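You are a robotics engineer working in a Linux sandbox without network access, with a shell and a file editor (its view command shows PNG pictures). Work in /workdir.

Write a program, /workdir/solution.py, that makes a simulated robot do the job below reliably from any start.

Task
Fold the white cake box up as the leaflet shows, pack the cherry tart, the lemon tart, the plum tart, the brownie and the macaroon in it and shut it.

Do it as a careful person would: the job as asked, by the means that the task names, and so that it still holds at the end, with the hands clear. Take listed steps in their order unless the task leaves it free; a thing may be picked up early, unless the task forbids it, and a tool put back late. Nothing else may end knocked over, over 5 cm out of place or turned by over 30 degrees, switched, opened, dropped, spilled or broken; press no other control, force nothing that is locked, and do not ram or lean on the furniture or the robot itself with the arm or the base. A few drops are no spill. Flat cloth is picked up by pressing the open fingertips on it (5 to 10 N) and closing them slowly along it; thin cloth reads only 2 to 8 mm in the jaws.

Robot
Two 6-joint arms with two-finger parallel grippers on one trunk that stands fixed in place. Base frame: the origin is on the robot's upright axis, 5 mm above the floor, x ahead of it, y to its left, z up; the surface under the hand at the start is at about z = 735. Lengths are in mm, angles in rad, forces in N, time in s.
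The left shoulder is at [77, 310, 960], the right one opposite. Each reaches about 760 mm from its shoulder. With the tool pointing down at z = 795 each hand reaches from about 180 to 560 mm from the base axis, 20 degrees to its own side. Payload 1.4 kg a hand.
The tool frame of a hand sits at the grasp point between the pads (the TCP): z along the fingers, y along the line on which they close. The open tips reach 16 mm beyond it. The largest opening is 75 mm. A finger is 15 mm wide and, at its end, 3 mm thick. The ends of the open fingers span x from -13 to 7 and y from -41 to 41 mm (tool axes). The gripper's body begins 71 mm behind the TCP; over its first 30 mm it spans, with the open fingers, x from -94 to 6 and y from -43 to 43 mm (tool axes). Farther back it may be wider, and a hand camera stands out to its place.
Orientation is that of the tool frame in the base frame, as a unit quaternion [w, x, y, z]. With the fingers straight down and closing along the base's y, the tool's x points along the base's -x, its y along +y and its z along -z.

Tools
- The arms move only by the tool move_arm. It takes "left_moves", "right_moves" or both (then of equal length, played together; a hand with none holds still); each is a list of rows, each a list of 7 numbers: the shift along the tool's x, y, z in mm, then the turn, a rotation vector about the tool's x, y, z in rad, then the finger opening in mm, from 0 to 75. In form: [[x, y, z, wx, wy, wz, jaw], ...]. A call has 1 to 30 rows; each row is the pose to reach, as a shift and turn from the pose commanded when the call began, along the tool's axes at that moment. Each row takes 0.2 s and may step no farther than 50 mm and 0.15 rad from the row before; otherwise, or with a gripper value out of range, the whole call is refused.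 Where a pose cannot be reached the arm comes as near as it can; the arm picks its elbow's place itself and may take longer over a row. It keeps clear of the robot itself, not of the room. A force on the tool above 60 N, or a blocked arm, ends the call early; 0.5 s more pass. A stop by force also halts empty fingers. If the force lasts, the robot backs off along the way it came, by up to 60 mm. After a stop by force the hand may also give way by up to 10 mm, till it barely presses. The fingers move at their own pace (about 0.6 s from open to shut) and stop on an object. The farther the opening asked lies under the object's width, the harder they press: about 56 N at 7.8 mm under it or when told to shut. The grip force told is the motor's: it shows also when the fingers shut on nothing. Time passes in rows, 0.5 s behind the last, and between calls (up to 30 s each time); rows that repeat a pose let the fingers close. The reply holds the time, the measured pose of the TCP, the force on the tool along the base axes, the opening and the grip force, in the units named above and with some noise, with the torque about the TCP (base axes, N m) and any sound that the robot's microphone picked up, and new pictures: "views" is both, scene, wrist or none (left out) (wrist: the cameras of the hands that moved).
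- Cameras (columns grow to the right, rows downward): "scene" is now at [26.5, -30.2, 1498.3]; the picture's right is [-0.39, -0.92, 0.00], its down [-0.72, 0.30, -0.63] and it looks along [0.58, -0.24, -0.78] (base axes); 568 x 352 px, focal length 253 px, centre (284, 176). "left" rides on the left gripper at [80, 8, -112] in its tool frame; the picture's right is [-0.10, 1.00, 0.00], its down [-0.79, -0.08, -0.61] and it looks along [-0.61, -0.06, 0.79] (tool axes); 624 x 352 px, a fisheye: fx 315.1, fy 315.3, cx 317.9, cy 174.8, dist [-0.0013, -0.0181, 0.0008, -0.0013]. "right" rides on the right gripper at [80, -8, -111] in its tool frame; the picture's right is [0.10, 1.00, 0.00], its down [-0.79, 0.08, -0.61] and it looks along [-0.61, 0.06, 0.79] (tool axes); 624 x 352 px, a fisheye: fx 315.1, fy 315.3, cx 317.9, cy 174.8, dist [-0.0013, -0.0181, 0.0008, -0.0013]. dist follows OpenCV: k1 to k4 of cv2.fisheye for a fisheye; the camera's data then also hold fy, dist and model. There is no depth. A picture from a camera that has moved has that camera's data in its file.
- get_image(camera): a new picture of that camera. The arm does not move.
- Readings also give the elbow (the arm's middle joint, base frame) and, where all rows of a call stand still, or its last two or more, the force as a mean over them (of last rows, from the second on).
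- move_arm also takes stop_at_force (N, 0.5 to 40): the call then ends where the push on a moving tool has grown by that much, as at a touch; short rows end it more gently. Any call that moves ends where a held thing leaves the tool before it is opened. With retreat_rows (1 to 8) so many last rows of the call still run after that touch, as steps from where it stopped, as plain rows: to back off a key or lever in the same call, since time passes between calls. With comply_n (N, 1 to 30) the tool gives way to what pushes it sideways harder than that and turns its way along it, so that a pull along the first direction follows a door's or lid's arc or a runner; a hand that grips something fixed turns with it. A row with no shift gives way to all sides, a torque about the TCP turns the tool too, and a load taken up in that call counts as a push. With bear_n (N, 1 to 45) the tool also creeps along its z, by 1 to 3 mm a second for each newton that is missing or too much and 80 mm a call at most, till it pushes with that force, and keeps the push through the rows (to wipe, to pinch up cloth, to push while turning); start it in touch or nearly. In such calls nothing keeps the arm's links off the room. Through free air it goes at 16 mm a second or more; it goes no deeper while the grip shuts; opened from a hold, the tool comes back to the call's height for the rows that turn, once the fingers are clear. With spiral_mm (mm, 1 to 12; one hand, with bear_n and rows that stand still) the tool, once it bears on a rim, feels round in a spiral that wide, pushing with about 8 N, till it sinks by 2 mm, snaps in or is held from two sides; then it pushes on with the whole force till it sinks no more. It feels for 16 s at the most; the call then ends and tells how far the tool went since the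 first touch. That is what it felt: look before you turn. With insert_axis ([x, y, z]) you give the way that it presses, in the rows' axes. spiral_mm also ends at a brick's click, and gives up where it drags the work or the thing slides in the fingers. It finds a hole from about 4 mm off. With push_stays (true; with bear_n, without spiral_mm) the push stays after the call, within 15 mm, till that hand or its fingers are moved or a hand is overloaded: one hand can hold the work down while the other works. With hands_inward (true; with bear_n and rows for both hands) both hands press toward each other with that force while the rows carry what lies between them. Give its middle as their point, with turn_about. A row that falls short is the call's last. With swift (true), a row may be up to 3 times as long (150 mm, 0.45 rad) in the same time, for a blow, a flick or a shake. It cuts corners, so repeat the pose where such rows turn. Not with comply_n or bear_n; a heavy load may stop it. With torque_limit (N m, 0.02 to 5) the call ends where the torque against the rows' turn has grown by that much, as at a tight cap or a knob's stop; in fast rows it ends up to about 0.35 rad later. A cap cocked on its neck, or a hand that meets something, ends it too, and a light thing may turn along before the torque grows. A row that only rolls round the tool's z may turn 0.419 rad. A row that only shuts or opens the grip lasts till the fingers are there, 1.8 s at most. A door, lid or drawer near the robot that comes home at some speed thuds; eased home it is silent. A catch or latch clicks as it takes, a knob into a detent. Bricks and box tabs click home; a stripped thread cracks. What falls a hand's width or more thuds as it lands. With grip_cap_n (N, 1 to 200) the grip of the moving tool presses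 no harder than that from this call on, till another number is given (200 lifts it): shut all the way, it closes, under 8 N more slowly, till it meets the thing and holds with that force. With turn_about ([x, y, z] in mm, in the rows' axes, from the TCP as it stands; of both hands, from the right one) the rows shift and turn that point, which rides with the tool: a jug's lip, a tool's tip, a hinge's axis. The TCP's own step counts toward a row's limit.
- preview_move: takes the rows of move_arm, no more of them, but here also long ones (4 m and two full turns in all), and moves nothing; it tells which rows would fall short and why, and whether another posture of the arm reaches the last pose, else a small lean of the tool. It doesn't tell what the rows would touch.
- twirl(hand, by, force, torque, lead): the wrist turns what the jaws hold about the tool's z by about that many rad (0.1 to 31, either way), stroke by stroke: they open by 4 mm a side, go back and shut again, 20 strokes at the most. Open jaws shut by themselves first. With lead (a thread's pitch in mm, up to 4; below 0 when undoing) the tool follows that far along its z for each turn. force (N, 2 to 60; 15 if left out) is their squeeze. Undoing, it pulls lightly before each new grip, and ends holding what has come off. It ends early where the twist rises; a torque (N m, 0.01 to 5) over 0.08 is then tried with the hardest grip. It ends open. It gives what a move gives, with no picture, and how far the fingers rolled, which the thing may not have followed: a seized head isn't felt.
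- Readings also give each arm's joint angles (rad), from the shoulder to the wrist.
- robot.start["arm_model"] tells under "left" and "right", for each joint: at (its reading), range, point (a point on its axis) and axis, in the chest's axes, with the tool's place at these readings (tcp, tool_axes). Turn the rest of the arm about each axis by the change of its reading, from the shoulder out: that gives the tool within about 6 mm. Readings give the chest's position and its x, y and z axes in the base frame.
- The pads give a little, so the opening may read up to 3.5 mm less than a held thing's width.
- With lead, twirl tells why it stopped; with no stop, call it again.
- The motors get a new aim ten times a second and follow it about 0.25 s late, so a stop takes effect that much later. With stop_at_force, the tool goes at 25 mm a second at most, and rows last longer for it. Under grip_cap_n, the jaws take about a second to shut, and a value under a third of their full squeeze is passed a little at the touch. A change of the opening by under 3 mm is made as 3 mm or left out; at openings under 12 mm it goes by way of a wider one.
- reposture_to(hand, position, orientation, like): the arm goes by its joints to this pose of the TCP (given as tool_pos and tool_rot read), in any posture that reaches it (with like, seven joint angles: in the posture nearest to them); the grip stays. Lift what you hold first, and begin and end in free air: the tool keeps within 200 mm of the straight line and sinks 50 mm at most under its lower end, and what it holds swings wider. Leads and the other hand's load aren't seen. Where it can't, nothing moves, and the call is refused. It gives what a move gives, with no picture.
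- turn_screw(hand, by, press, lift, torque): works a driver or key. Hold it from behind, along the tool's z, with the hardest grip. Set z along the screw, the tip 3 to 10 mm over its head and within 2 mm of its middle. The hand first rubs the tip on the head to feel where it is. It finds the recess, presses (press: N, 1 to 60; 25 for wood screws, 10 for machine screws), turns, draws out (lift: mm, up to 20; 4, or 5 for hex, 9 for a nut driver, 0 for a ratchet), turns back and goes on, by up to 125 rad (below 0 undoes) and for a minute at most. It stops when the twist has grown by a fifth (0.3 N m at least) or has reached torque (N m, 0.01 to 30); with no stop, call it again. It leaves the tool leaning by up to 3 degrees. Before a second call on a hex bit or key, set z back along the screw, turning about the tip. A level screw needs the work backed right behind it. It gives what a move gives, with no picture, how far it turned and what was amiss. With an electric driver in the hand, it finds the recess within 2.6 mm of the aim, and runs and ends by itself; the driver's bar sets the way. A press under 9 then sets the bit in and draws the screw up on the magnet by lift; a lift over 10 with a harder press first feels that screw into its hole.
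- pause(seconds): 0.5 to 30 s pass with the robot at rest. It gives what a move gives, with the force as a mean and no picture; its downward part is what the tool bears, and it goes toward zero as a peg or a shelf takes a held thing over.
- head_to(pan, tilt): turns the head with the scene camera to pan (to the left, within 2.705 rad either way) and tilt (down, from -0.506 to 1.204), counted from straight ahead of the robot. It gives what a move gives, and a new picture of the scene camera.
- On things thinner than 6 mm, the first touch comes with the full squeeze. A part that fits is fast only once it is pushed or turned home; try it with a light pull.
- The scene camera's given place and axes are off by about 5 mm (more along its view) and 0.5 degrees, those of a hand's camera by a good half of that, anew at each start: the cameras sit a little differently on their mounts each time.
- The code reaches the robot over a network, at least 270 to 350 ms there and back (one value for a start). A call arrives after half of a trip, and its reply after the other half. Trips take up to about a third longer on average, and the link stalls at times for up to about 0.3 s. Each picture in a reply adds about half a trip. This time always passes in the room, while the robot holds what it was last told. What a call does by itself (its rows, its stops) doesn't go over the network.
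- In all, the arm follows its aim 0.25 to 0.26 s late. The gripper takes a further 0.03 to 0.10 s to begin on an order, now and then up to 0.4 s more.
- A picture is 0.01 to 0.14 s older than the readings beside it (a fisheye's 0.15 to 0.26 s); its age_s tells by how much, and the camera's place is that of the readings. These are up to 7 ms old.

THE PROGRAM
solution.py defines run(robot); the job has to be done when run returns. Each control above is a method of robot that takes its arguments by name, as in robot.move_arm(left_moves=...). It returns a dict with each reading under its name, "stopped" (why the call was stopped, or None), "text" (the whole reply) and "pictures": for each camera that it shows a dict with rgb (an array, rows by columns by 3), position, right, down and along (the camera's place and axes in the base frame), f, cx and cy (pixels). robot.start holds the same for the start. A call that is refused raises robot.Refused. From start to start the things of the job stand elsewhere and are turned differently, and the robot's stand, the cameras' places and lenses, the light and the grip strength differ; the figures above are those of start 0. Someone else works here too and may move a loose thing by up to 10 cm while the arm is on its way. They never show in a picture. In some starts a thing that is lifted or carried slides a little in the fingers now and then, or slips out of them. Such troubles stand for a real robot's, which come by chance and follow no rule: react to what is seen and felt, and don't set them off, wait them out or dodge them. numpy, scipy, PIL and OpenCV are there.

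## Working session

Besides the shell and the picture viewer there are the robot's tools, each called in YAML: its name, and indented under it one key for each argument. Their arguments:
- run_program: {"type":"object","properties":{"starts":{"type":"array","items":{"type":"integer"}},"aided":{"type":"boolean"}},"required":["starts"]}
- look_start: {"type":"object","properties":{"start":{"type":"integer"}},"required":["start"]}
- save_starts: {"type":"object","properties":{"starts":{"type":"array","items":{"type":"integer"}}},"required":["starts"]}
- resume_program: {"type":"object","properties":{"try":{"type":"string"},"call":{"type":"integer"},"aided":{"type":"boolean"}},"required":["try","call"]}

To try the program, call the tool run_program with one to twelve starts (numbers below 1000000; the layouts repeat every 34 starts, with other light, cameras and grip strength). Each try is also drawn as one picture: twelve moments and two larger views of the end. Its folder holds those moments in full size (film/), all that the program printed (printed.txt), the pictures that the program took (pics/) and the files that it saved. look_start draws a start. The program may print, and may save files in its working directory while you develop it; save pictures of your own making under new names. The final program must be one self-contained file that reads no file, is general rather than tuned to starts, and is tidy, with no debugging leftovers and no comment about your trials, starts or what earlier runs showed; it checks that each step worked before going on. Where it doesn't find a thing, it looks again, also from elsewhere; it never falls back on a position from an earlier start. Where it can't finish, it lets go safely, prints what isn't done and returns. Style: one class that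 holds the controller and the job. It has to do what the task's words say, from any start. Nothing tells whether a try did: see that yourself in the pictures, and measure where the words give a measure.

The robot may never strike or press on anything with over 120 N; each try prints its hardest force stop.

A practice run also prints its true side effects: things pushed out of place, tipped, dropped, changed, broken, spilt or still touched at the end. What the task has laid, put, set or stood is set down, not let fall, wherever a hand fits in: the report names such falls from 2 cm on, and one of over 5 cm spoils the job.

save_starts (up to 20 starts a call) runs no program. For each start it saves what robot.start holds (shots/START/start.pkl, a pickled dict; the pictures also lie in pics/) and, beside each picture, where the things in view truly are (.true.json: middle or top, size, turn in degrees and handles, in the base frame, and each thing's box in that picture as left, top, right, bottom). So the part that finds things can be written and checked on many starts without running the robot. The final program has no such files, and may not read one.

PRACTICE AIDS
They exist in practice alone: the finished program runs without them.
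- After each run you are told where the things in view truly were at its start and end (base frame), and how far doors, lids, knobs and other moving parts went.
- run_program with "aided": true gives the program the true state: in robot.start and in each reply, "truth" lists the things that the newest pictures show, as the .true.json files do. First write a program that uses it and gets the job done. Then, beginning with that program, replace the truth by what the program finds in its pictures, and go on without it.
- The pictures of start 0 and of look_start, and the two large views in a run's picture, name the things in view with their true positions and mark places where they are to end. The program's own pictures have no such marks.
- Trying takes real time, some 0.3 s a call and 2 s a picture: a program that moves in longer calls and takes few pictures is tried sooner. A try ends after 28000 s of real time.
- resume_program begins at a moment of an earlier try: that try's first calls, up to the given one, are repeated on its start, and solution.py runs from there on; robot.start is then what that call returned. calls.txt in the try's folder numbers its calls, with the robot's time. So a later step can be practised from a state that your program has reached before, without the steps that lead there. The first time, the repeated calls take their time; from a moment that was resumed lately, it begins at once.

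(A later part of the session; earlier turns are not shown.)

View /tmp/ends185.png

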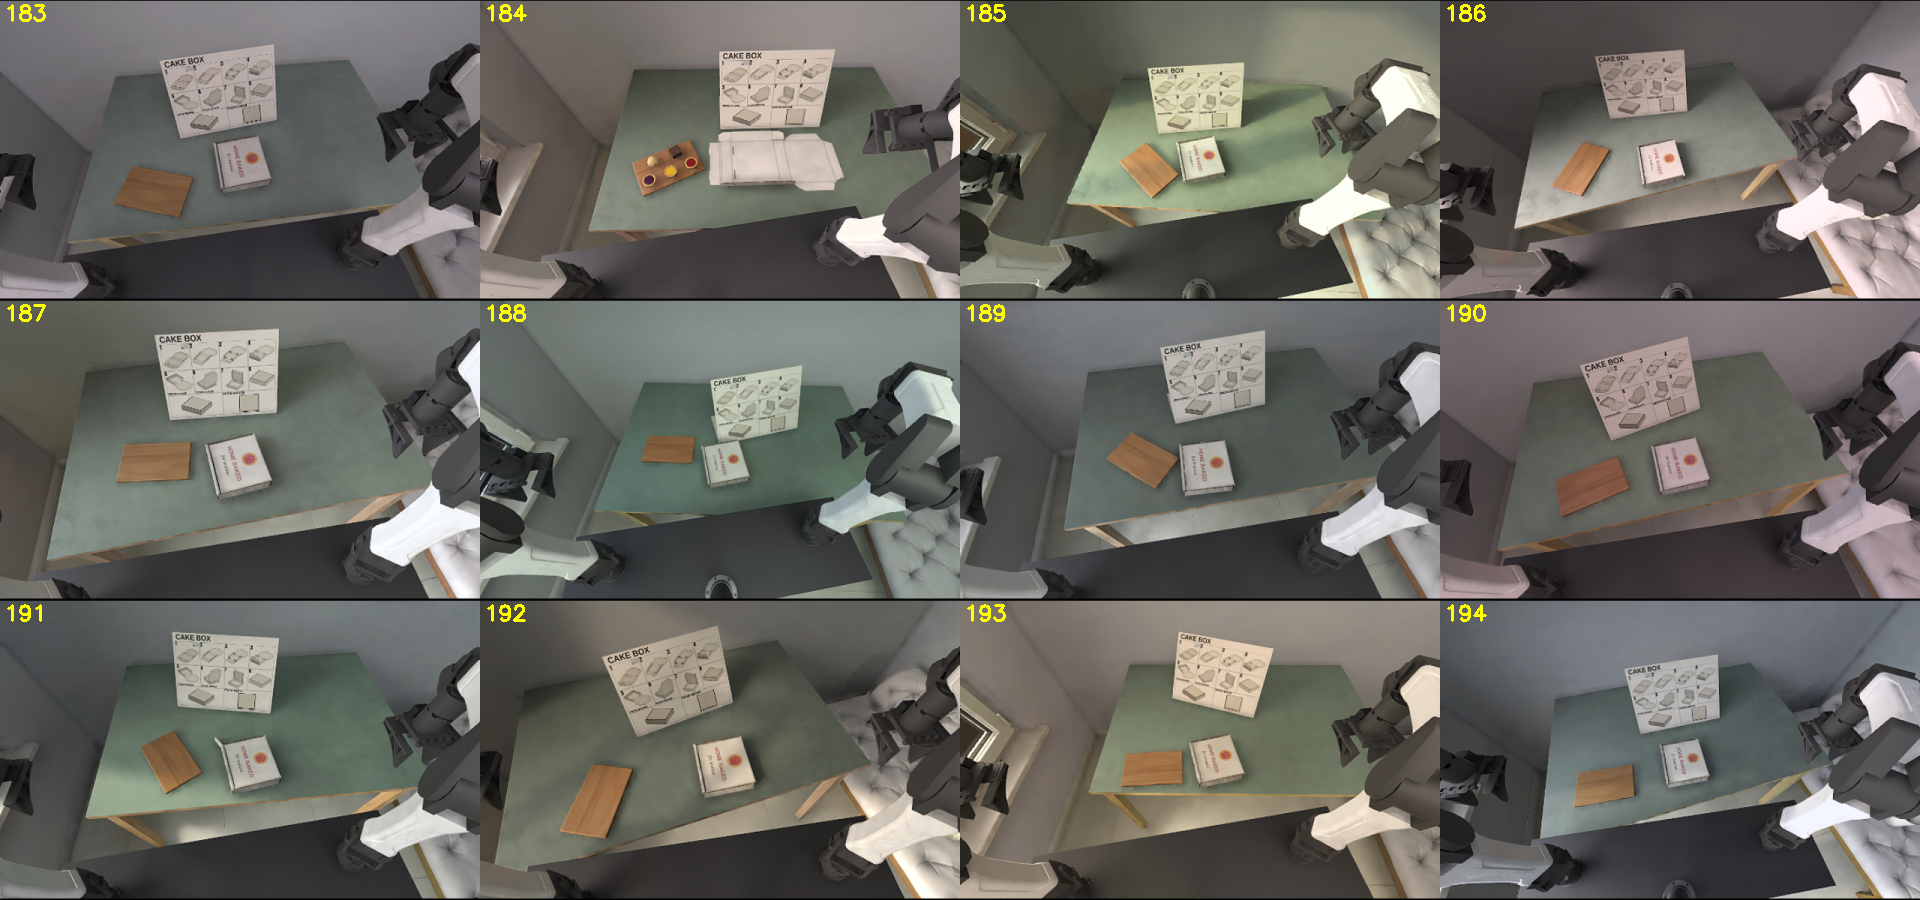

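View /workdir/runs/185_start184/film.png

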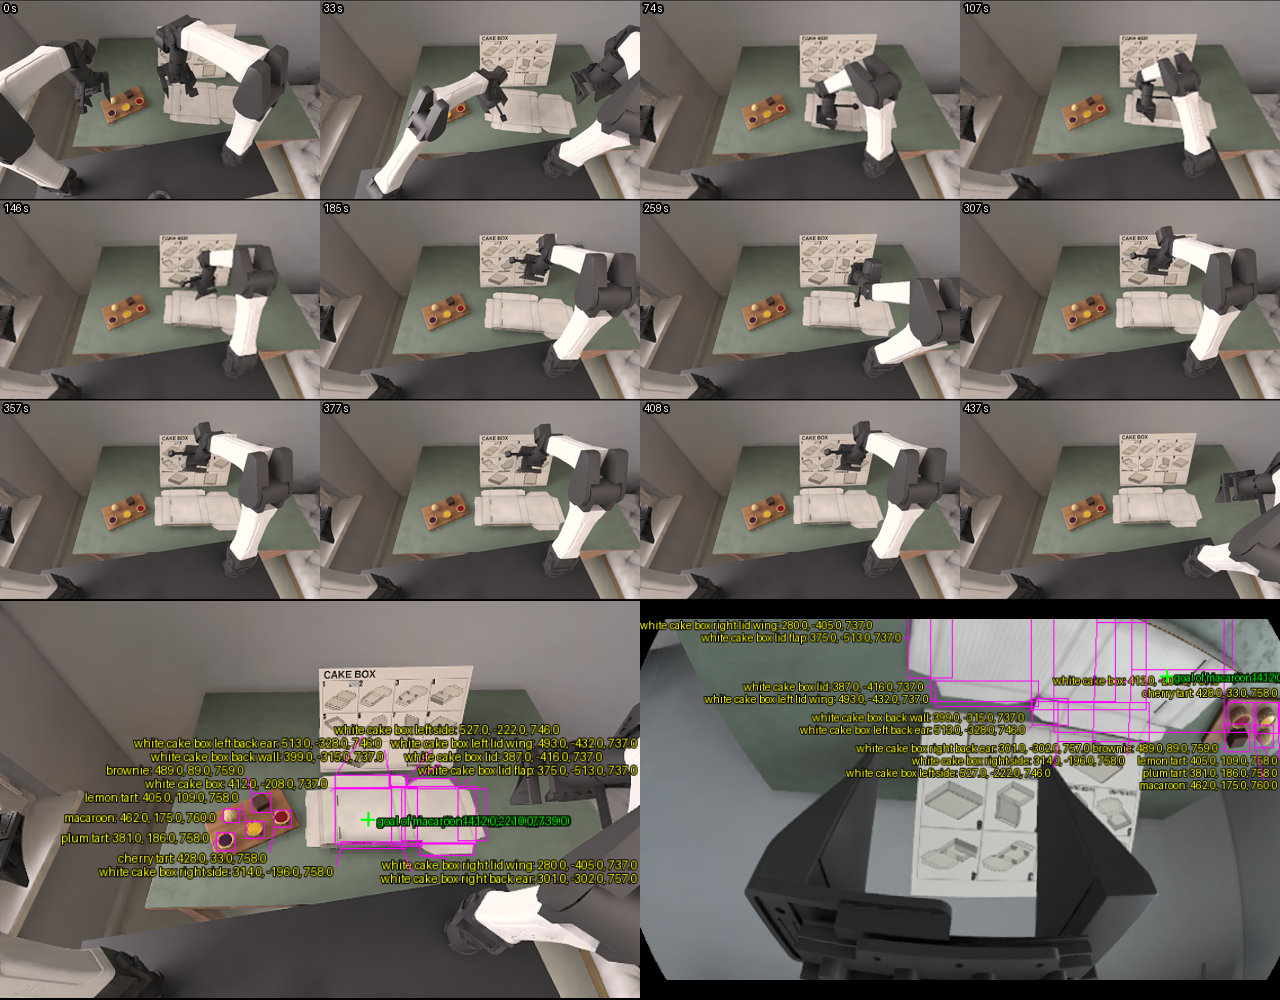

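```bash
cd /workdir && sed -n 244,310p dev/p4_fold.py; cat dev/p8_job.py; cut -c1-140 runs/185_start184/calls.txt | sed -n 1,110p
```

```text
    # ------------------------------------------------------------------ bending a flat flap by tipping the box

    def tip_ways(self, name, wall, stance, most):
        """A hand takes the box by a wall, tips it about a flap's crease, sets it down and leaves."""
        def at(angle, jaw=0., height=18.):
            return self.fingertip(self.swung(name, -angle) @ self.crease(wall), stance, (1, height), 0, jaw, (0, min(angle, 4)))

        return ([at(0, 44, 70), at(0, 44), *[at(0)] * 8], [at(angle) for angle in np.linspace(0, most, 7)],
                [*[at(0, 44)] * 4, at(0, 44, 70)])

    def tip_stances(self, name):
        """A hold on a flap's crease for one hand; for the other one a wall, a stance and the angle by which to tip the box."""
        points, chosen = self.obstacles(box=False), {}
        _, (u, v), (side, _), _ = PANELS[name]
        if side:
            hand, forward, kinds = 'left', 40, product((38, 25, 12), [(u, max(v, 50))], 90 - side * np.array([30, 60, 0]))
        else:
            hand, forward, kinds = 'right', -40, product([38], product((0, -30, 30), [v + 1]), (-90, -60, -120))
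        holds = [Hold(OTHER[hand], *(spot - polar(5.5, heading)), heading, pitch, 0) for pitch, spot, heading in kinds]

        def room(option):
            take, swing, _ = self.tip_ways(name, *option)
            card = apply(self.swung(name, -option[2]), self.box_points())
            far = card[np.linalg.norm(card - swing[-1].pose[:3, 3], axis=1) > 110]
            least = min(self.room(hand, [take[0], *swing[::3]], points), self.room(hand, swing[-1:], far))
            if least > 0:
                high = np.vstack([points, card[card[:, 2] > self.x[2] + 25]])
                own, chosen[option] = self.roomiest(holds, lambda hold: self.hold_room(hold, high, swing[-1], 26))
                least = min(least, own)
            return least + 12 * (least > 8)

        least, option = self.roomiest([(wall, stance, most) for most in (45, 38, 32) for wall in HANDLES[name]
                                       for stance in self.stances([hand], (forward * PANELS[wall][2][0], 0), (0, 15, 28, -20))], room)
        return least, (chosen.get(option), option)

    def tip_box(self, name, choice):
        """While one hand holds a flap's crease on the table, the other tips the box, so that the table bends the flap."""
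        hold, option = choice
        hand = OTHER[hold.hand]
        self.calibrate(hand)
        self.call_up(hold.hand)
        self.hold_down(hold, 15)
        self.hover(hand, lambda: self.tip_ways(name, *option)[0][0])
        take, swing, leave = self.tip_ways(name, *option)
        self.move(**{hand: take}, speed=60, grip=30)
        with suppress(Trouble):
            self.move(**{hand: swing}, speed=60)
        self.move(**{hand: swing[4::-1] + leave}, speed=60)
        self.park(hand)
        self.lift_off(hold.hand)
        self.loosen(**{name: (SET * (option[2] - FLEX), 8)})
        above = self.vantage(hold.hand, self.crease(name)[:3, 3], 200)
        self.see(self.travel(hold.hand, above, 75., hold=2, views='both'), name, highest=50)

    # ------------------------------------------------------------------ the ears

    def ear_ways(self, name, stance):
        """The back of the inner finger hooks the ear round, the jaws pinch it to its side wall and let it go."""
        side = PANELS[name][0]
        frame, sense = self.crease(side), -np.prod(np.sign(PANELS[name][1]))
        flare = LENGTH[side] * np.cos(np.radians(np.clip(self.angle(side), 75, 90)))

        def at(inner, outer, beyond, height=12):
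            return self.astride(frame, stance._replace(along=sense * (83.2 + beyond)), inner, 0, inner + outer, height)

        pinch = 6.5 if name.startswith('bear') else 22.5

    # ------------------------------------------------------------------ the job

    def steps(self):
        def flap(what, name):
            return Step(what, [name], partial(self.flap_stance, name), partial(self.fold_flap, name))

        def ear(what, name):
            return Step(f'fold the {what} ear in', [PANELS[name][0], name], partial(self.ear_stances, name), partial(self.fold_ear, name))

        def side(what, pick):
            return Step(what, ['sideR', 'sideL'], partial(self.side_stance, pick), lambda choice: self.fold_flap(*choice))

        return [side('fold one side up', max), side('fold the other side up', min),
                ear('right back', 'bearR'), ear('left back', 'bearL'), ear('right front', 'fearR'), ear('left front', 'fearL'),
                flap('crease the top of the front wall', 'top'), flap('fold the front wall up', 'front'),
                Step('roll the inner wall over and lock its tabs', ['front', 'inner'], self.roll_stances, self.double_wall),
                flap('fold the right wing in', 'wingR'), flap('fold the left wing in', 'wingL'), flap('fold the flap in', 'flap'),
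                Step('fold the back wall up', ['back'], self.raise_stances, self.raise_back),
                Step('bring the box to where it can be shut', [], self.shut_stances, lambda _: None),
                *(Step(f'pack the {kind}', [], partial(self.pack_stances, kind), partial(self.pack, kind)) for kind in PASTRIES),
                Step('shut the lid', ['back', 'lid', 'flap'], self.shut_stances, self.shut)]

    def let_go(self):
        """Takes both hands off the work and parks them. Returns those that could not be parked."""
        hands = sorted(HANDS, key=lambda each: np.linalg.norm(self.goal[each].push[:3]))
        for hand in hands * 3:
            if hand in hands:
                with suppress(Trouble, self.robot.Refused):
                    self.lift_off(hand)
                    hands.remove(hand)
        return hands

    def look_again(self, creases):
        """Finds how the box is after a failure: from the head while no arm hides it, then from one hand after the other."""
        with suppress(Trouble):
            reply = self.call('get_image', camera='scene')
            self.see(reply, *creases)
            if self.lid_level(30) and self.pastries_show(reply):
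                self.loosen(40, 8, back=(47, 8), lid=(30, 10))
                self.see(reply, *creases, highest=70)
        for hand in sorted(self.calibrated or ['right'], reverse=self.failures % 2):
            with suppress(Trouble):
                return self.see(self.travel(hand, self.vantage(hand, self.x[:3], 290), 75., hold=2, views='both'), *creases)
            self.park(hand)
        raise Trouble('the box is not seen as it should be')

    def attempt(self, steps):
        """Does the first of the steps, with further tries if it fails. Tells whether it is done."""
        for self.failures in range(TRIES):
            try:
                if self.failures:
                    self.look_again(steps[0].creases)
                steps[0].do(self.make_room(steps))
                return True
            except (Trouble, self.robot.Refused) as trouble:
                self.failed(steps[0].what, trouble)
        return False

    def failed(self, what, trouble):
        print(f'A try to {what} failed: {trouble}.')
        self.let_go()

    def work(self):
        try:
            self.survey()
        except (Trouble, self.robot.Refused) as trouble:
            print(f'Nothing is done: {trouble}.')
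        else:
            try:
                self.draw_board()
            except (Trouble, self.robot.Refused) as trouble:
                self.failed('draw the board nearer', trouble)
            steps = self.steps()
            while steps and self.attempt(steps):
                steps.pop(0)
            print(f'Not done: {", ".join(step.what for step in steps)}.' if steps else 'The box is folded, packed and shut.')
        for hand in self.let_go():
            print(f'The {hand} hand could not be parked.')
1 3.1 s move_arm
2 4.5 s head_to
3 10.0 s move_arm
4 16.0 s move_arm
5 23.0 s move_arm
6 29.7 s move_arm
7 33.0 s move_arm
8 40.1 s move_arm
9 45.6 s move_arm
10 53.7 s move_arm
11 54.7 s move_arm
12 59.1 s move_arm
13 62.4 s move_arm
14 63.4 s move_arm
15 64.4 s move_arm
16 65.5 s move_arm
17 66.5 s move_arm
18 67.5 s move_arm
19 74.1 s move_arm
20 77.4 s move_arm
21 84.8 s move_arm
22 86.7 s move_arm
23 90.1 s move_arm
24 96.0 s move_arm
25 99.5 s move_arm
26 106.9 s move_arm
27 108.7 s move_arm
28 112.1 s move_arm
29 119.5 s move_arm
30 121.5 s move_arm
31 125.0 s move_arm
32 132.9 s move_arm
33 135.1 s move_arm
34 138.6 s move_arm
35 146.1 s move_arm
36 148.3 s move_arm
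37 151.5 s move_arm
38 152.6 s move_arm
39 153.6 s move_arm
40 154.6 s move_arm
41 155.6 s move_arm
42 156.6 s move_arm
43 157.6 s move_arm
44 164.8 s move_arm
45 168.2 s move_arm
46 176.0 s move_arm
47 177.5 s move_arm
48 181.4 s move_arm
49 184.7 s move_arm
50 191.1 s move_arm
51 194.9 s move_arm
52 201.3 s move_arm
53 205.2 s move_arm
54 211.7 s move_arm
55 215.6 s move_arm
56 221.6 s move_arm
57 225.4 s move_arm
58 231.4 s move_arm
59 235.2 s move_arm
60 242.6 s move_arm
61 243.8 s move_arm
62 244.1 s get_image
63 248.2 s move_arm
64 258.6 s move_arm
65 265.9 s move_arm
66 271.7 s move_arm
67 278.9 s move_arm
68 283.7 s move_arm
69 284.0 s get_image
70 290.9 s move_arm
71 297.8 s move_arm
72 304.7 s move_arm
73 306.8 s move_arm
74 313.1 s move_arm
75 316.9 s move_arm
76 323.4 s move_arm
77 327.2 s move_arm
78 333.2 s move_arm
79 337.0 s move_arm
80 343.1 s move_arm
81 346.9 s move_arm
82 352.9 s move_arm
83 356.8 s move_arm
84 364.2 s move_arm
85 365.6 s move_arm
86 365.9 s get_image
87 370.3 s move_arm
88 377.3 s move_arm
89 383.9 s move_arm
90 387.7 s move_arm
91 393.8 s move_arm
92 397.6 s move_arm
93 404.1 s move_arm
94 407.9 s move_arm
95 414.0 s move_arm
96 417.8 s move_arm
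97 424.5 s move_arm
98 428.4 s move_arm
99 435.8 s move_arm
100 436.8 s move_arm
```

```bash
cd /workdir && python3 - <<'P'
import cv2,glob,numpy as np
d='runs/185_start191'
a=cv2.imread(sorted(glob.glob(d+'/film/*.png'))[-1]); print(a.shape, sorted(glob.glob(d+'/film/*.png'))[-3:])
c=cv2.resize(a[150:280,250:410],None,fx=5,fy=5,interpolation=cv2.INTER_CUBIC)
ps=sorted(glob.glob(d+'/pics/*.png'))[-8:]; print(ps)
ims=[cv2.resize(cv2.imread(p),(560,325)) for p in ps[-4:]]
for i,p in zip(ims,ps[-4:]): cv2.putText(i,p.split('/')[-1],(4,20),0,.7,(0,255,255),2)
g=np.vstack([np.hstack(ims[:2]),np.hstack(ims[2:])])
cv2.imwrite('/tmp/a.png',np.hstack([c,g]))
P
```

```text
(400, 640, 3) ['runs/185_start191/film/09_1198s.png', 'runs/185_start191/film/10_1218s.png', 'runs/185_start191/film/11_1240s.png']
['runs/185_start191/pics/319_left.png', 'runs/185_start191/pics/319_scene.png', 'runs/185_start191/pics/324_left.png', 'runs/185_start191/pics/324_scene.png', 'runs/185_start191/pics/325_left.png', 'runs/185_start191/pics/325_right.png', 'runs/185_start191/pics/325_scene.png', 'runs/185_start191/pics/328_scene.png']
```

View /tmp/a.png

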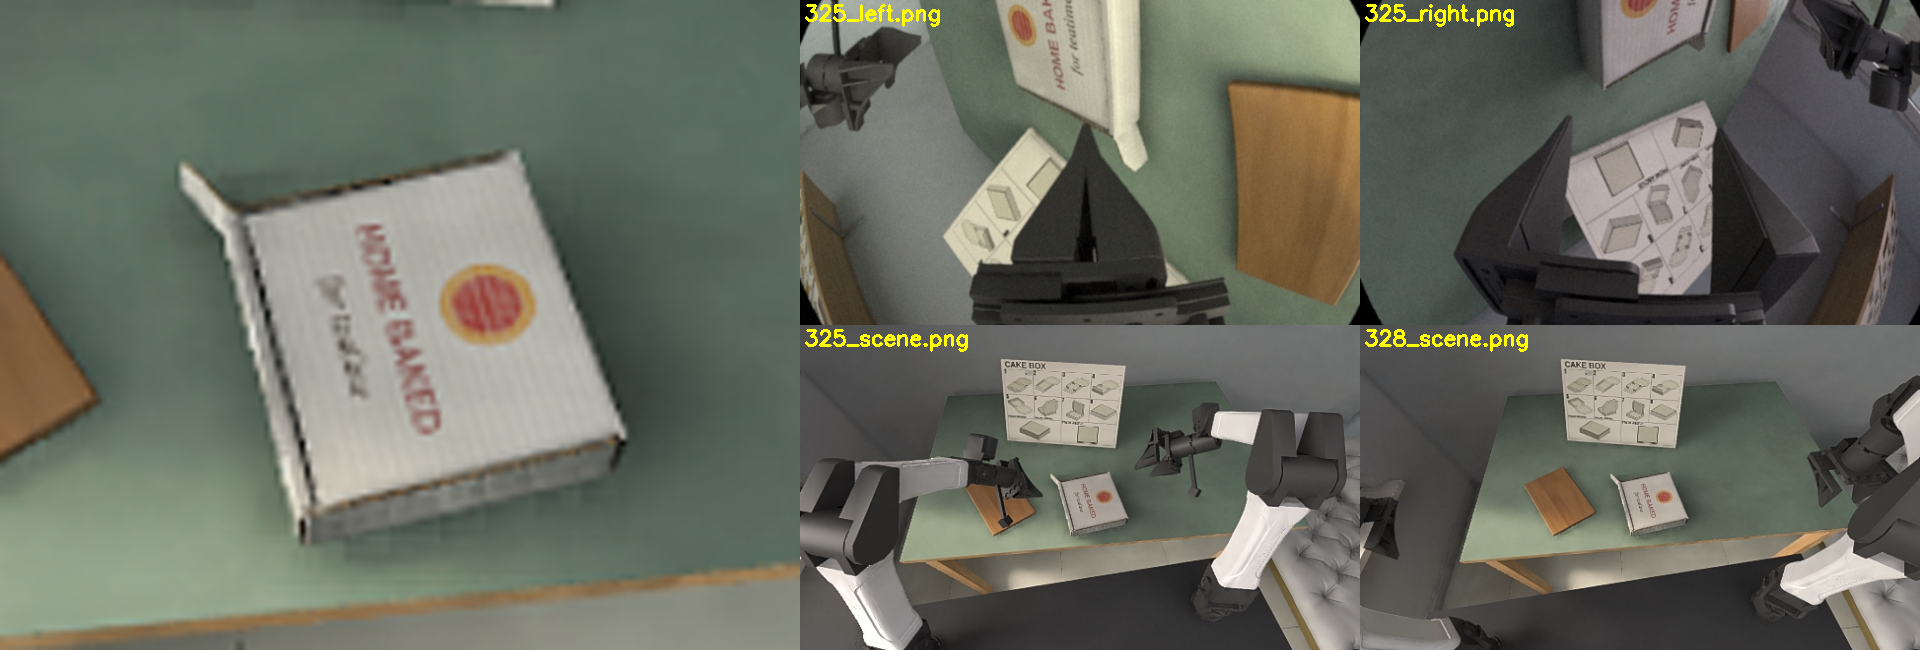

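```bash
cd /workdir && ls runs/185_start191/pics/*.png | sed 's/.*\///' | tr '\n' ' ' | cut -c1-3000; echo; cat dev/pv.py | head -30; cat dev/dbg.py
```

```text
000_left.png 000_right.png 000_scene.png 002_scene.png 003_right.png 003_scene.png 004_right.png 004_scene.png 009_left.png 009_scene.png 010_left.png 010_scene.png 013_right.png 013_scene.png 024_right.png 024_scene.png 037_right.png 037_scene.png 041_right.png 041_scene.png 045_right.png 045_scene.png 049_right.png 049_scene.png 053_right.png 053_scene.png 054_right.png 054_scene.png 058_right.png 058_scene.png 060_right.png 060_scene.png 071_right.png 071_scene.png 074_right.png 074_scene.png 076_right.png 076_scene.png 079_right.png 079_scene.png 082_right.png 082_scene.png 085_left.png 085_scene.png 087_right.png 087_scene.png 089_right.png 089_scene.png 094_left.png 094_scene.png 096_right.png 096_scene.png 098_right.png 098_scene.png 102_right.png 102_scene.png 104_left.png 104_scene.png 106_left.png 106_scene.png 110_right.png 110_scene.png 113_right.png 113_scene.png 115_left.png 115_scene.png 118_right.png 118_scene.png 120_right.png 120_scene.png 124_right.png 124_scene.png 133_right.png 133_scene.png 135_right.png 135_scene.png 137_right.png 137_scene.png 139_right.png 139_scene.png 142_right.png 142_scene.png 144_right.png 144_scene.png 146_right.png 146_scene.png 147_right.png 147_scene.png 150_right.png 150_scene.png 151_right.png 151_scene.png 154_left.png 154_scene.png 166_left.png 166_scene.png 171_right.png 171_scene.png 174_right.png 174_scene.png 183_right.png 183_scene.png 186_right.png 186_scene.png 189_right.png 189_scene.png 190_right.png 190_scene.png 199_right.png 199_scene.png 202_right.png 202_scene.png 205_right.png 205_scene.png 206_right.png 206_scene.png 213_right.png 213_scene.png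 216_right.png 216_scene.png 219_right.png 219_scene.png 220_right.png 220_scene.png 223_right.png 223_scene.png 227_left.png 227_scene.png 229_right.png 229_scene.png 232_right.png 232_scene.png 238_right.png 238_scene.png 241_right.png 241_scene.png 243_scene.png 244_left.png 245_left.png 251_left.png 251_scene.png 253_left.png 256_scene.png 257_left.png 258_left.png 264_left.png 264_scene.png 266_left.png 268_scene.png 269_left.png 270_left.png 276_left.png 276_scene.png 278_left.png 281_scene.png 282_left.png 283_left.png 288_left.png 288_scene.png 290_left.png 292_scene.png 293_left.png 294_left.png 308_left.png 308_scene.png 310_left.png 312_scene.png 313_left.png 313_scene.png 317_left.png 317_scene.png 319_left.png 319_scene.png 324_left.png 324_scene.png 325_left.png 325_right.png 325_scene.png 328_scene.png 

"""pv.py cols scale run_start:168s:170l ... : saved pictures of a try"""
import sys,cv2,numpy as np
ims=[];k=float(sys.argv[2]);c=int(sys.argv[1])
for a in sys.argv[3:]:
    run,*ps=a.split(':')
    for p in ps:
        im=cv2.imread(f"/workdir/runs/{run.replace('_','_start')}/pics/{int(p[:-1]):03d}_{dict(s='scene',l='left',r='right')[p[-1]]}.png")
        im=cv2.resize(im,(int(624*k),int(352*k)),interpolation=cv2.INTER_CUBIC); cv2.putText(im,run[-3:]+' '+p,(4,16),0,.5,(0,255,255),1); ims.append(im)
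while len(ims)%c: ims.append(0*ims[0])
cv2.imwrite('/tmp/a.png',np.vstack([np.hstack(ims[i:i+c]) for i in range(0,len(ims),c)]))
import pickle, time, sys, copy, traceback
np.set_printoptions(precision=1,suppress=True,linewidth=220)
TN={'right front ear':'fearR','left front ear':'fearL','right back ear':'bearR','left back ear':'bearL','right side':'sideR','left side':'sideL','front wall':'front','wall top':'top','inner wall':'inner','back wall':'back','lid':'lid','lid flap':'flap','right lid wing':'wingR','left lid wing':'wingL'}
def FAKE(s): return type(s.robot).__name__=='Fake'
def short(c):
    if isinstance(c,Stance): return f'{c.hand[0]}{c.flip:+d}/{c.along:.0f}/{c.pitch}'
    if callable(c): return c.__name__[:5]
    if isinstance(c,(tuple,list)): return '('+' '.join(map(short,c))+')'
    return f'{c:.0f}' if isinstance(c,float) else str(c)
class Dev(CakeBoxPacker):
    def __init__(s,robot):
        s.log=[]; s.truth={}; s.tt={}; s.ncall=0; s.lines=[]; s.left=None
        super().__init__(robot)
        if 'STATE' in globals():
            import base64,zlib; st=pickle.loads(zlib.decompress(base64.b64decode(STATE))); s.__dict__.update(st); s.goal={h:Way(*g) for h,g in s.goal.items()}; s.reading.update(robot.start if not FAKE(s) else {})
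        s.rims=s.rim_points(s.clicks>1); s.note(robot.start); s.log.append(('start',robot.start,None))
    def say(s,*a):
        s.lines.append(f'{s.ncall:3d} '+' '.join(map(str,a)))
    def state(s):
        d={k:copy.deepcopy(v) if k not in('table','free','scenery','board') else v for k,v in s.__dict__.items() if k not in('robot','log','rims','skin','hulls','goal','reading','lines') and not callable(v)}
        d['goal']={h:tuple(g) for h,g in s.goal.items()}; d['reading']={k:v for k,v in s.reading.items() if k not in('pictures','truth','text')}; return d
    def note(s,r):
        for t in r.get('truth',[]):
            n=t['name'].replace('white cake box ',''); n=TN.get(n,n); s.truth[n]=t; s.tt[n]=s.ncall
    def call(s,name,**a):
        pre=s.state(); r=super().call(name,**a); s.ncall+=1; s.note(r)
        stack=[f.name for f in traceback.extract_stack()[:-1] if f.name not in('move','call','travel','<lambda>')]
        s.log.append((name,r,dict(pre=pre,n=s.ncall,args=a,tag='/'.join(stack[-3:]))))
        for l in r['text'].split('\n'):
            if ('reach' in l or 'heard' in l) and not r['stopped']: s.say('!!',l[:150],stack[-1])
        if r['stopped']: s.say('!!',r['stopped'][:75],stack[-1])
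        return r
    def errors(s):
        b=s.truth.get('white cake box'); out=''
        if s.tt.get('white cake box')==s.ncall:
            e=s.x[:3]+[0,0,1.5]-b['centre']; y=np.degrees(wrapped(s.x[5]-np.radians(b['yaw'])))
            if abs(e).max()>4.5 or abs(y)>1.5 or b['tilt']: out+=f" ERR box{e} {y:.1f} t{b['tilt']}"
        for n in NAMES[1:]:
            if s.tt.get(n)==s.ncall and abs(s.truth[n]['now']-s.angle(n))>(5 if n not in('top','inner') else 8): out+=f" ERR {n} {s.angle(n):.0f}/{s.truth[n]['now']:.0f}"
        return out
    def see(s,reply,*changed,**kw):
        if FAKE(s):
            if s.angle('inner')>70: s.clicks=2
            if changed in(('back','lid'),('lid',)): s.loosen(back=(88,1),lid=(93,1))
            if changed==('lid','flap') and s.angle('lid')>70: s.loosen(flap=(90,1))
            return np.ones((2,len(NAMES)))*30
        s.log[-1][2]['see']=(s.x.copy(),s.P.copy(),changed,dict(s.mount)); was=s.x[PLACE]
        t=super().see(reply,*changed,**kw); d=s.x[PLACE]-was; d[2]=np.degrees(d[2]); e=s.errors(); q=t[0].sum()/t[1].sum()
        if changed or e or q<.72 or abs(d).max()>5: s.say('  see',f'{q:.2f}',*(f'{n}={s.angle(n):.0f}' for n in changed),f'moved {d}' if abs(d).max()>3 else '',e)
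        return t
    def bend(s,name,st,*a):
        r=super().bend(name,st,*a); s.say(f"  bend {name} plan {r[0]:.0f} jaw {s.goal[st.hand].jaw:.0f} w {s.reading[st.hand+'_gripper_width']:.0f} g {s.reading[st.hand+'_grasp_force']}"); return r
    def prise(s,name,st,*a):
        r=super().prise(name,st,*a); s.say(f"  bend {name} plan {r[0]:.0f} lift {s.reading[st.hand+'_gripper_width']:.0f} {s.reading[st.hand+'_grasp_force']}"); return r
    def unbend(s,h,*a):
        d=gap(s.tool(h),s.goal[h].pose)[:3]@a[0].args[0][:3,1]; abs(d)>12 and s.say(f'  drift {d:.0f}'); return super().unbend(h,*a)
    def level_on(s,h,make,axis):
        n=len(s.log); t=super().level_on(h,make,axis); s.say(f'  level {t:.1f} P{-make(0).push[2]:.0f}'+'*'*int(s.slippery),','.join(f"{10*axis@r[h+'_moment']:.0f}" for _,r,_ in s.log[n:])); return t
    def find_fingertips(s,h,p):
        ok=super().find_fingertips(h,p); s.say('  tips',h,ok,s.mount[h]); return ok
    def make_room(s,steps):
        s.left=len(steps) if steps[0].what else s.left; t=time.process_time(); c=super().make_room(steps); s.say(steps[0].what.upper(),short(c),f'room {steps[0].plan()[0]:.0f} cpu {time.process_time()-t:.0f}'); return c
    def slide(s,target):
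        s.say('SLIDE',s.x[PLACE]*[1,1,57.3],'->',target*[1,1,57.3]); super().slide(target)
    def drag(s,step):
        a=s.x[PLACE]; super().drag(step); s.say('DRAG',a*[1,1,57.3],'->',s.x[PLACE]*[1,1,57.3])
    def draw_board(s):
        if s.left: return
        a=GRID[s.board].mean(0); n=s.ncall; super().draw_board(); s.ncall>n and s.say('BOARD',a,'->',GRID[s.board].mean(0))
    def close_on(s,h,kind,way):
        n=s.ncall; super().close_on(h,kind,way); s.say('  grip',s.ncall-n,f'{s.goal[h].jaw:.1f}',s.reading[h+'_gripper_width'],s.reading[h+'_grasp_force'])
    def slide_grip(s,path):
        g,p=super().slide_grip(path); len(path)>2 and s.say('  grip',short(g),len(p),'of',len(path)); return g,p
    def failed(s,step,t):
        s.say('FAIL',str(t)[:110],[f'{f.name}:{f.lineno}' for f in traceback.extract_tb(t.__traceback__)][1:]); s.let_go()
    def note_pastry(s,kind,place):
        super().note_pastry(kind,place); t=s.truth.get(kind)
        if t and s.tt[kind]==s.ncall and not FAKE(s) and s.ncall>8:
            e=place-[*t['centre'][:2],t['foot_top_z'][0],t['yaw']]; e[3]=(e[3]+45)%90-45 if kind=='brownie' else 0
            if abs(e[:3]).max()>18 or traceback.extract_stack()[-2].name=='find_near': s.say('  ',kind,'in' if kind in s.packed else 'at',place[:2].round(),'err',e.round(),'tilt',t['tilt'])
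    def find_near(s,hand,reply,kind,place):
        if FAKE(s): return s.note_pastry(kind,place)
        super().find_near(hand,reply,kind,place)
    def find_pastries(s,view):
        if not(FAKE(s) and s.ncall>4): super().find_pastries(view)
    def survey(s):
        if 'STATE' not in globals(): super().survey()
    def steps(s): return super().steps()[-(s.left or 99):]
    def overlay(s,name,pic,x=None,k=2):
        x=s.x if x is None else x; mask=s.hidden(name,pic)
        im=cv2.resize(pic['rgb'],None,fx=k,fy=k,interpolation=cv2.INTER_CUBIC)
        cs,_=cv2.findContours(cv2.resize(mask.astype(np.uint8),None,fx=k,fy=k),cv2.RETR_LIST,cv2.CHAIN_APPROX_NONE); cv2.drawContours(im,cs,-1,(0,0,255),1)
        idx,P,uv,n,w=s.view_of_rims(name,pic,mask,x)
        if len(idx):
            way,st=s.edges_near(s.whiteness(pic),mask,uv,n,3)
            for p,g in zip(uv,(st>.2)&(abs(way)<1.5)): cv2.circle(im,tuple(int(v) for v in (p+.5)*k),1,(0,255,0) if g else (255,0,0),-1)
        return im
    def save(s):
        open('notes.txt','w').write('\n'.join(s.lines)+'\n')
        if not FAKE(s): s.log.append(('end',{},dict(pre=s.state(),n=s.ncall+1))); pickle.dump(s.log,open('log.pkl','wb'))
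def run(robot):
    s=getattr(robot,'Dev',Dev)(robot) if type(robot).__name__=='Fake' else Dev(robot)
    try: exp(s)
    except Exception as e: s.say('EXC',repr(e),[f'{f.name}:{f.lineno}' for f in traceback.extract_tb(e.__traceback__)][2:])
    s.say('END t',round(s.reading['t']),'cpu',round(time.process_time())); s.save(); return s
WATCH=('front','top','inner','fearR','fearL','sideR','sideL')
def rep(s,h,cr,*names):
    if FAKE(s) or not s.truth: return
    F=inverse(s.crease(cr)); T=F@s.tool(h); r=s.reading; w=r[h+'_gripper_width']; j=w/2+1.2
    s.say(sorted(apply(T,TIP+[[0,j,0],[0,-j,0]])[:,1:].round().astype(int).tolist()),round(np.degrees(np.arctan2(T[1,2],-T[2,2]))),'F',(F[:3,:3]@r[h+'_ft_force']).round(),'w',w,'g',r[h+'_grasp_force'],[round(s.truth[k]['now']) if s.tt.get(k)==s.ncall else '-' for k in names],s.truth['white cake box']['centre'],s.truth['white cake box']['tilt'],tab(s) if 'inner' in names else '')
def tab(s):
    a=np.radians(np.cumsum([s.truth[k]['now'] for k in WATCH[:3]])); L=np.array([41.2,6.8,41.7]); return f'tab {-86.5-L@np.cos(a):.1f}/{1.5+L@np.sin(a):.1f}'
```

```bash
cd /workdir && cat dev/p2_see.py
```

```text
    # ------------------------------------------------------------------ the box's model

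    def box(self, x=None):
        return nudged(np.eye(4), np.r_[(self.x if x is None else x)[:5], 0]) @ pose(
            rotation(UP * (self.x if x is None else x)[5]))

    def angle(self, name):
        return self.x[CREASE[name]]

    def panel_poses(self, x=None):
        """Each panel's pose in the box frame."""
        x = self.x if x is None else x
        poses = {'floor': np.eye(4)}
        for name in NAMES[1:]:
            parent, point, away, _ = PANELS[name]
            point = np.array([*point, CARD / 2])
            R = rotation(np.array([away[1], -away[0], 0]) * np.radians(x[CREASE[name]]))
            poses[name] = poses[parent] @ pose(R, point - R @ point)
        return poses

    @staticmethod
    def carried(name):
        """Indices of a panel and of all that hang on it."""
        return [NAMES.index(name)] + [i for other in NAMES if PANELS[other][0] == name
                                      for i in CakeBoxPacker.carried(other)]

    @staticmethod
    def rim_points(locked=False):
        """Points round each panel: its index, u, v, the outward normal and the panel beyond (-1 at a cut edge).

        Once the front wall is locked, its inner wall and the slots no longer stand out.
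        """
        rows = []
        for index, name in enumerate(NAMES):
            for outline in [PANELS[name][3]] * (name != 'inner' or not locked) + SLOTS * (name == 'floor' and not locked):
                outline = np.array(outline, float)
                for a, b in zip(outline, np.roll(outline, -1, 0)):
                    count = int(np.linalg.norm(b - a) / 4 + .1)
                    normal = unit([b[1] - a[1], a[0] - b[0]])
                    points = a + np.outer((np.arange(count) + .5) / max(count, 1), b - a)
                    beyond = np.full(count, -1)
                    for i, other in enumerate(NAMES):
                        beyond[inside(PANELS[other][3], points + .5 * normal) & (i != index)] = i
                    rows += [(index, *point, *normal, i) for point, i in zip(points, beyond)]
        return np.array(rows)

    def visible_rims(self, eye, x):
        """The cut edges and outlining creases that an eye sees, in the box frame: panel index, point, normal, tangent."""
        poses = np.array(list(self.panel_poses(x).values()))
        eyes = np.array([apply(inverse(M), eye) for M in poses])
        over = eyes[:, 2] > CARD / 2
        index, beyond = self.rims[:, [0, 5]].astype(int).T
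        rims = self.rims[(beyond < 0) | (eyes[index, 2] < -5) & over[beyond]]
        index = rims[:, 0].astype(int)
        flat = np.c_[rims[:, 1:3], CARD * over[index]]
        sight = unit(eyes[index] - flat)
        facing = (sight[:, :2] * rims[:, 3:5]).sum(1) > 0
        points = np.einsum('nij,nj->ni', poses[index, :3, :3], flat) + poses[index, :3, 3]
        normals = np.einsum('nij,nj->ni', poses[index, :3, :3], np.c_[rims[:, 3:5], facing * (.5 - over[index]) * 2])
        seen = facing | (np.abs(sight[:, 2]) > .08)
        for i, name in enumerate(NAMES):
            local = apply(inverse(poses[i]), points)
            t = (eyes[i, 2] - CARD / 2) / (eyes[i, 2] - local[:, 2] + 1e-9)
            behind = np.flatnonzero((t > 0) & (t < .997) & (index != i) & seen)
            hits = eyes[i] + t[behind, None] * (local[behind] - eyes[i])
            seen[behind[inside(PANELS[name][3], hits)]] = False
        return index[seen], points[seen], normals[seen], np.cross(poses[index, :3, 2], normals)[seen]

    # ------------------------------------------------------------------ seeing

    def camera(self, name, picture, x=None):
        """A camera's true pose."""
        x = self.x if x is None else x
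        axes = np.transpose([picture['right'], picture['down'], picture['along']])
        told = pose(Rotation.from_matrix(axes).as_matrix(), picture['position'])
        if name == 'scene':
            return nudged(told, x[SLACK[name]])
        return self.tool(name, x) @ pose(p=self.mount[name]) @ inverse(self.read_tool(name)) @ told

    @staticmethod
    def hand_parts(jaw):
        """Convex parts of a hand, in its tool frame."""
        return [(FINGER + [0, jaw / 2, 0]) * [1, s, 1] for s in (1, -1)] + BODY

    def hidden(self, name, picture):
        """The pixels that the robot itself covers."""
        mask = np.zeros(picture['rgb'].shape[:2], np.uint8)
        to_camera = inverse(self.camera(name, picture))
        for hand in HANDS:
            parts = self.hand_parts(self.reading[hand + '_gripper_width'])
            parts = [apply(self.tool(hand), part) for part in (parts[:3] if hand == name else parts)]
            if hand != name:
                points = self.forward(hand, self.joints(hand))[2]
                ball = corners((-36, -36, -36), (36, 36, 36))
                parts += [np.vstack([a + ball, b + ball]) for a, b in zip(points[:-1], points[1:])]
            for part in parts:
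                part = apply(to_camera, part)
                share = np.linspace(0, 1, 4)[:, None, None, None]
                part = (part[:, None] * share + part[None] * (1 - share)).reshape(-1, 3)
                part = part[part[:, 2] > 20]
                if len(part) > 2:
                    pixels = np.clip(project(picture, part), -3000, 3000).astype(np.int32)
                    cv2.fillConvexPoly(mask, cv2.convexHull(pixels), 1)
        grow = 5 if name == 'scene' else 11
        return cv2.dilate(mask, np.ones((grow, grow), np.uint8)).astype(np.float32)

    @staticmethod
    def whiteness(picture):
        rgb = picture['rgb'].astype(np.float32)
        return np.log(cv2.GaussianBlur((rgb.min(2) + rgb.mean(2)) / 2, (0, 0), .7) + 60)

    def view_of_rims(self, name, picture, mask, x):
        """The rim points in a picture: panel index, base-frame point, pixel, outward pixel normal, weight."""
        camera, box = self.camera(name, picture, x), self.box(x)
        index, points, normals, tangents = self.visible_rims(apply(inverse(box), camera[:3, 3]), x)
        to_camera = inverse(camera) @ box
        local = apply(to_camera, points)
        pixels = project(picture, local)
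        along = project(picture, apply(to_camera, points + tangents)) - pixels
        across = unit(np.c_[along[:, 1], -along[:, 0]])
        across *= np.sign(((project(picture, apply(to_camera, points + normals)) - pixels) * across).sum(1))[:, None]
        keep = np.all((pixels > 3) & (pixels < np.array(mask.shape[::-1]) - 4), 1) & (unit(local)[:, 2] > .5)
        keep[keep] = mask[pixels[keep, 1].astype(int), pixels[keep, 0].astype(int)] == 0
        weight = np.minimum(1, np.linalg.norm(along, axis=1) * 4 / 3)
        return index[keep], apply(box, points[keep]), pixels[keep], across[keep], weight[keep]

    @staticmethod
    def edges_near(white, mask, pixels, across, reach):
        """For each pixel the way to the nearest good drop from card to background, and its strength."""
        steps = np.arange(-reach - 2, reach + 3.)
        line = pixels[:, None] + steps[None, :, None] * across[:, None]
        aside = 1.5 * np.c_[-across[:, 1], across[:, 0]][:, None]
        profile = (sample(white, line) + sample(white, line + aside) + sample(white, line - aside)) / 3
        drop = (profile[:, :-2] - profile[:, 2:]) * (sample(mask, line)[:, 1:-1] == 0)
        peak = (drop[:, 1:-1] >= drop[:, :-2]) & (drop[:, 1:-1] > drop[:, 2:])
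        merit = peak * np.minimum(drop[:, 1:-1], .2) * (1 - .5 * (steps[2:-2] / reach) ** 2)
        best, row = merit.argmax(1), np.arange(len(pixels))
        a, b, c = drop[row, best], drop[row, best + 1], drop[row, best + 2]
        way = steps[2:-2][best] + np.clip(.5 * (a - c) / (a - 2 * b + c - 1e-9), -.5, .5)
        return way, np.clip((b - .04) / .08, 0, 1) * (merit.max(1) > 0)

    def edge_jacobian(self, name, picture, x, index, points, pixels, across):
        """How far each rim pixel moves along its normal for each part of the state."""
        camera, box = self.camera(name, picture, x), self.box(x)
        to_camera = inverse(camera)
        slope = np.stack([((project(picture, apply(to_camera, points + .1 * e)) - pixels) * across).sum(1) * 10
                          for e in np.eye(3)], 1)
        J = np.zeros((len(points), len(x)))
        J[:, BOX] = np.c_[slope, np.cross(points - box[:3, 3], slope)]
        centre = camera[:3, 3] if name == 'scene' else self.tool(name, x)[:3, 3]
        J[:, SLACK[name]] = -np.c_[slope, np.cross(points - centre, slope)]
        if name != 'scene':
            J[:, OFFSETS[name]] = J[:, SLACK[name]] @ self.forward(name, self.joints(name))[1]
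        for crease, M in list(self.panel_poses(x).items())[1:]:
            _, point, away, _ = PANELS[crease]
            axis, point = (box @ M)[:3, :3] @ [away[1], -away[0], 0], apply(box @ M, [*point, CARD / 2])
            swing = (np.cross(axis, points - point) * slope).sum(1) * np.pi / 180
            J[:, CREASE[crease]] = swing * np.isin(index, self.carried(crease))
        return J

    def fit(self, views, x, reaches, skip=()):
        """Fits the state to the card's edges in the views, starting from x and leaving out the panels to skip.

        Returns the state, its covariance, and for each panel the weight of its rim that was found and in view.
        """
        prior = np.linalg.inv(self.P)
        tally = np.zeros((2, len(NAMES)))
        for reach in reaches:
            parts = []
            for name, picture, white, mask in views:
                index, points, pixels, across, weight = self.view_of_rims(name, picture, mask, x)
                if len(index):
                    near = max(2, reach // 3) if name == 'scene' else reach
                    way, strength = self.edges_near(white, mask, pixels, across, near)
                    J = self.edge_jacobian(name, picture, x, index, points, pixels, across)
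                    parts.append((J, way, strength, weight * ~np.isin(index, skip), index, np.full(len(way), near)))
            if not parts:
                return self.x, self.P, tally
            J, way, strength, weight, index, near = (np.concatenate(part) for part in zip(*parts))
            step = np.zeros(len(x))
            for share in (1, 1 / 2, 1 / 3, 1 / 4, 1 / 4):
                w = strength * weight / (1 + ((way - J @ step) / (share * near + .3)) ** 2) ** 2 / np.maximum(2, near / 2) ** 2
                information = J.T @ (J * w[:, None]) + prior
                step = np.linalg.solve(information, J.T @ (w * way) - prior @ (x - self.x))
            x = x + step
        found = (strength > .2) & (np.abs(way - J @ step) < 1.5)
        tally = np.array([np.bincount(index, weight * found, len(NAMES)), np.bincount(index, weight, len(NAMES))])
        return x, np.linalg.inv(information), tally

    def views(self, pictures):
        return [(name, picture, self.whiteness(picture), self.hidden(name, picture))
                for name, picture in pictures.items()]

    def loosen(self, shift=0., turn=0., **creases):
        """Tells the filter that the box may have slid, or that creases are near new angles: name=(angle, spread)."""
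        self.P[PLACE, PLACE] += np.array([shift, shift, np.radians(turn)]) ** 2
        for name, (angle, spread) in creases.items():
            i = CREASE[name]
            self.P[i] = self.P[:, i] = 0
            self.x[i], self.P[i, i] = angle, spread ** 2

    def scan(self, views, x, name, highest):
        """The angle of a crease at which the edges of what it carries show best."""
        def merit(angle):
            trial, total = x.copy(), -((angle - x[CREASE[name]]) / 40) ** 2
            trial[CREASE[name]] = angle
            for camera, picture, white, mask in views:
                index, _, pixels, across, weight = self.view_of_rims(camera, picture, mask, trial)
                own = np.isin(index, self.carried(name))
                if own.any():
                    way, strength = self.edges_near(white, mask, pixels[own], across[own], 4)
                    total += weight[own] @ (strength * np.exp(-way ** 2 / (1.5 if camera == 'scene' else 6)) - .3)
            return total

        return max(np.arange(0., highest, 2), key=merit)

    def settle(self, views, x, changed, highest, **guess):
        """The fit after a scan of the changed creases, which starts from guessed angles for some of them."""
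        x = x.copy()
        x[[CREASE[name] for name in guess]] = list(guess.values())
        for name in changed:
            x[CREASE[name]] = self.scan(views, x, name, highest)
            self.loosen(**{name: (x[CREASE[name]], 8 if guess else 4)})
        return self.fit(views, x, (10, 8, 6, 4, 3) if guess else (6, 4, 3))

    @staticmethod
    def sound(tally, share=.45):
        """Whether enough of the edges that should show were found."""
        return tally[0].sum() > max(25, share * tally[1].sum())

    def see(self, reply, *changed, highest=111.):
        """Updates the filter from a reply's pictures, after the named creases have changed to angles up to the highest."""
        views = self.views(reply['pictures'])
        skip = [index for name in changed for index in self.carried(name)]
        self.loosen(4, 2)
        for name in NAMES[1:]:
            self.P[CREASE[name], CREASE[name]] += (9. if name == 'back' else 2.) * (self.angle(name) > FLAT)
        starts, unknown = [self.x], set(HANDS) & set(reply['pictures']) - self.calibrated
        for hand in unknown:
            wrist = np.eye(len(self.x))[OFFSETS[hand]][3:5]
            starts += [self.x + polar(size, angle) @ wrist for size in (.08, .16) for angle in range(0, 360, 45)]
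        x, _, tally = max((self.fit(views, start, (24, 16, 10, 6, 4), skip) for start in starts), key=lambda fit: fit[2].sum(1) @ [1, -.5])
        scene = [view for view in views if view[0] == 'scene']
        if scene and tally[0].sum() < .75 * tally[1].sum():
            self.loosen(50, 20)
            for start in self.likely_states(scene[0], self.x[5] + np.radians(np.arange(-45, 46, 3)), 260, skip)[:3]:
                start = self.fit(scene, start, (12, 6), skip)[0]
                other, _, count = self.fit(views, start, (12, 8, 6, 4), skip)
                if count.sum(1) @ [1, -.5] > tally.sum(1) @ [1, -.5] and count[0].sum() > tally[0].sum() / 2:
                    x, tally = other, count
        expected = {name: (self.angle(name), 8) for name in changed}
        guesses = [{}] + [{name: angle} for name in changed[1:] for angle in GUESSES.get(name, ()) if angle < highest]
        fits = (self.settle(views, x, changed, highest, **guess) for guess in guesses)
        x, P, tally = max(fits, key=lambda fit: fit[2].sum(1) @ [1, -.4])
        if not self.sound(tally, .65 if unknown else .45):
            self.loosen(**expected)
            raise Trouble('the box does not look as it should')
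        self.x, self.P = x, P
        return tally

    @staticmethod
    def apex_near(picture, pixel, reach):
        """The end of the dark finger that points up towards this pixel, and its contrast."""
        left, top = np.round(pixel).astype(int) - reach
        grey = cv2.resize(picture['rgb'][top:top + 2 * reach + 8, left:left + 2 * reach + 1].astype(np.float32).mean(2), None,
                          fx=4, fy=4, interpolation=cv2.INTER_CUBIC)
        dark, light = np.percentile(grey[-12:], 8), np.percentile(grey[:4 * reach], 25)
        count, labels = cv2.connectedComponents((grey < (dark + light) / 2).astype(np.uint8))
        rows, columns = np.nonzero(labels == np.bincount(labels[-1], labels[-1] > 0, count).argmax())
        end = [columns[rows <= rows.min() + 8].mean() + .5, rows.min()]
        return np.array([left, top]) + np.array(end) / 4 - .5, (light - dark) * (rows.min() > 0)

    def find_fingertips(self, hand, picture):
        """Learns where the camera sits against the fingertips, from a picture of them over the white card."""
        self.mount[hand] = np.zeros(3)
        to_camera = inverse(self.camera(hand, picture)) @ self.tool(hand)
        tips = np.array([[6.5, s * (self.reading[hand + '_gripper_width'] / 2 + 1.9), 16] for s in (1, -1)])
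        pixels = project(picture, apply(to_camera, tips))
        seen, contrast = zip(*(self.apex_near(picture, self.apex_near(picture, pixel, 28)[0], 12) for pixel in pixels))
        J = np.stack([(project(picture, apply(to_camera, tips - e)) - pixels).ravel() for e in np.eye(3)], 1)
        off = (seen - pixels).ravel()
        mount = np.linalg.solve(J.T @ J + .04 * np.eye(3), J.T @ off)
        good = min(contrast) > 40 and np.abs(J @ mount - off).max() < 1.8 and np.abs(mount).max() < 12
        self.mount[hand] = mount * good
        return good
```

```bash
cd /workdir && python3 dev/pv.py 4 .78 185_191:113r:115l:118r:120r:124r:142r:146r:147r:150r:151r:154l:166l
```

```text
(no output)
```

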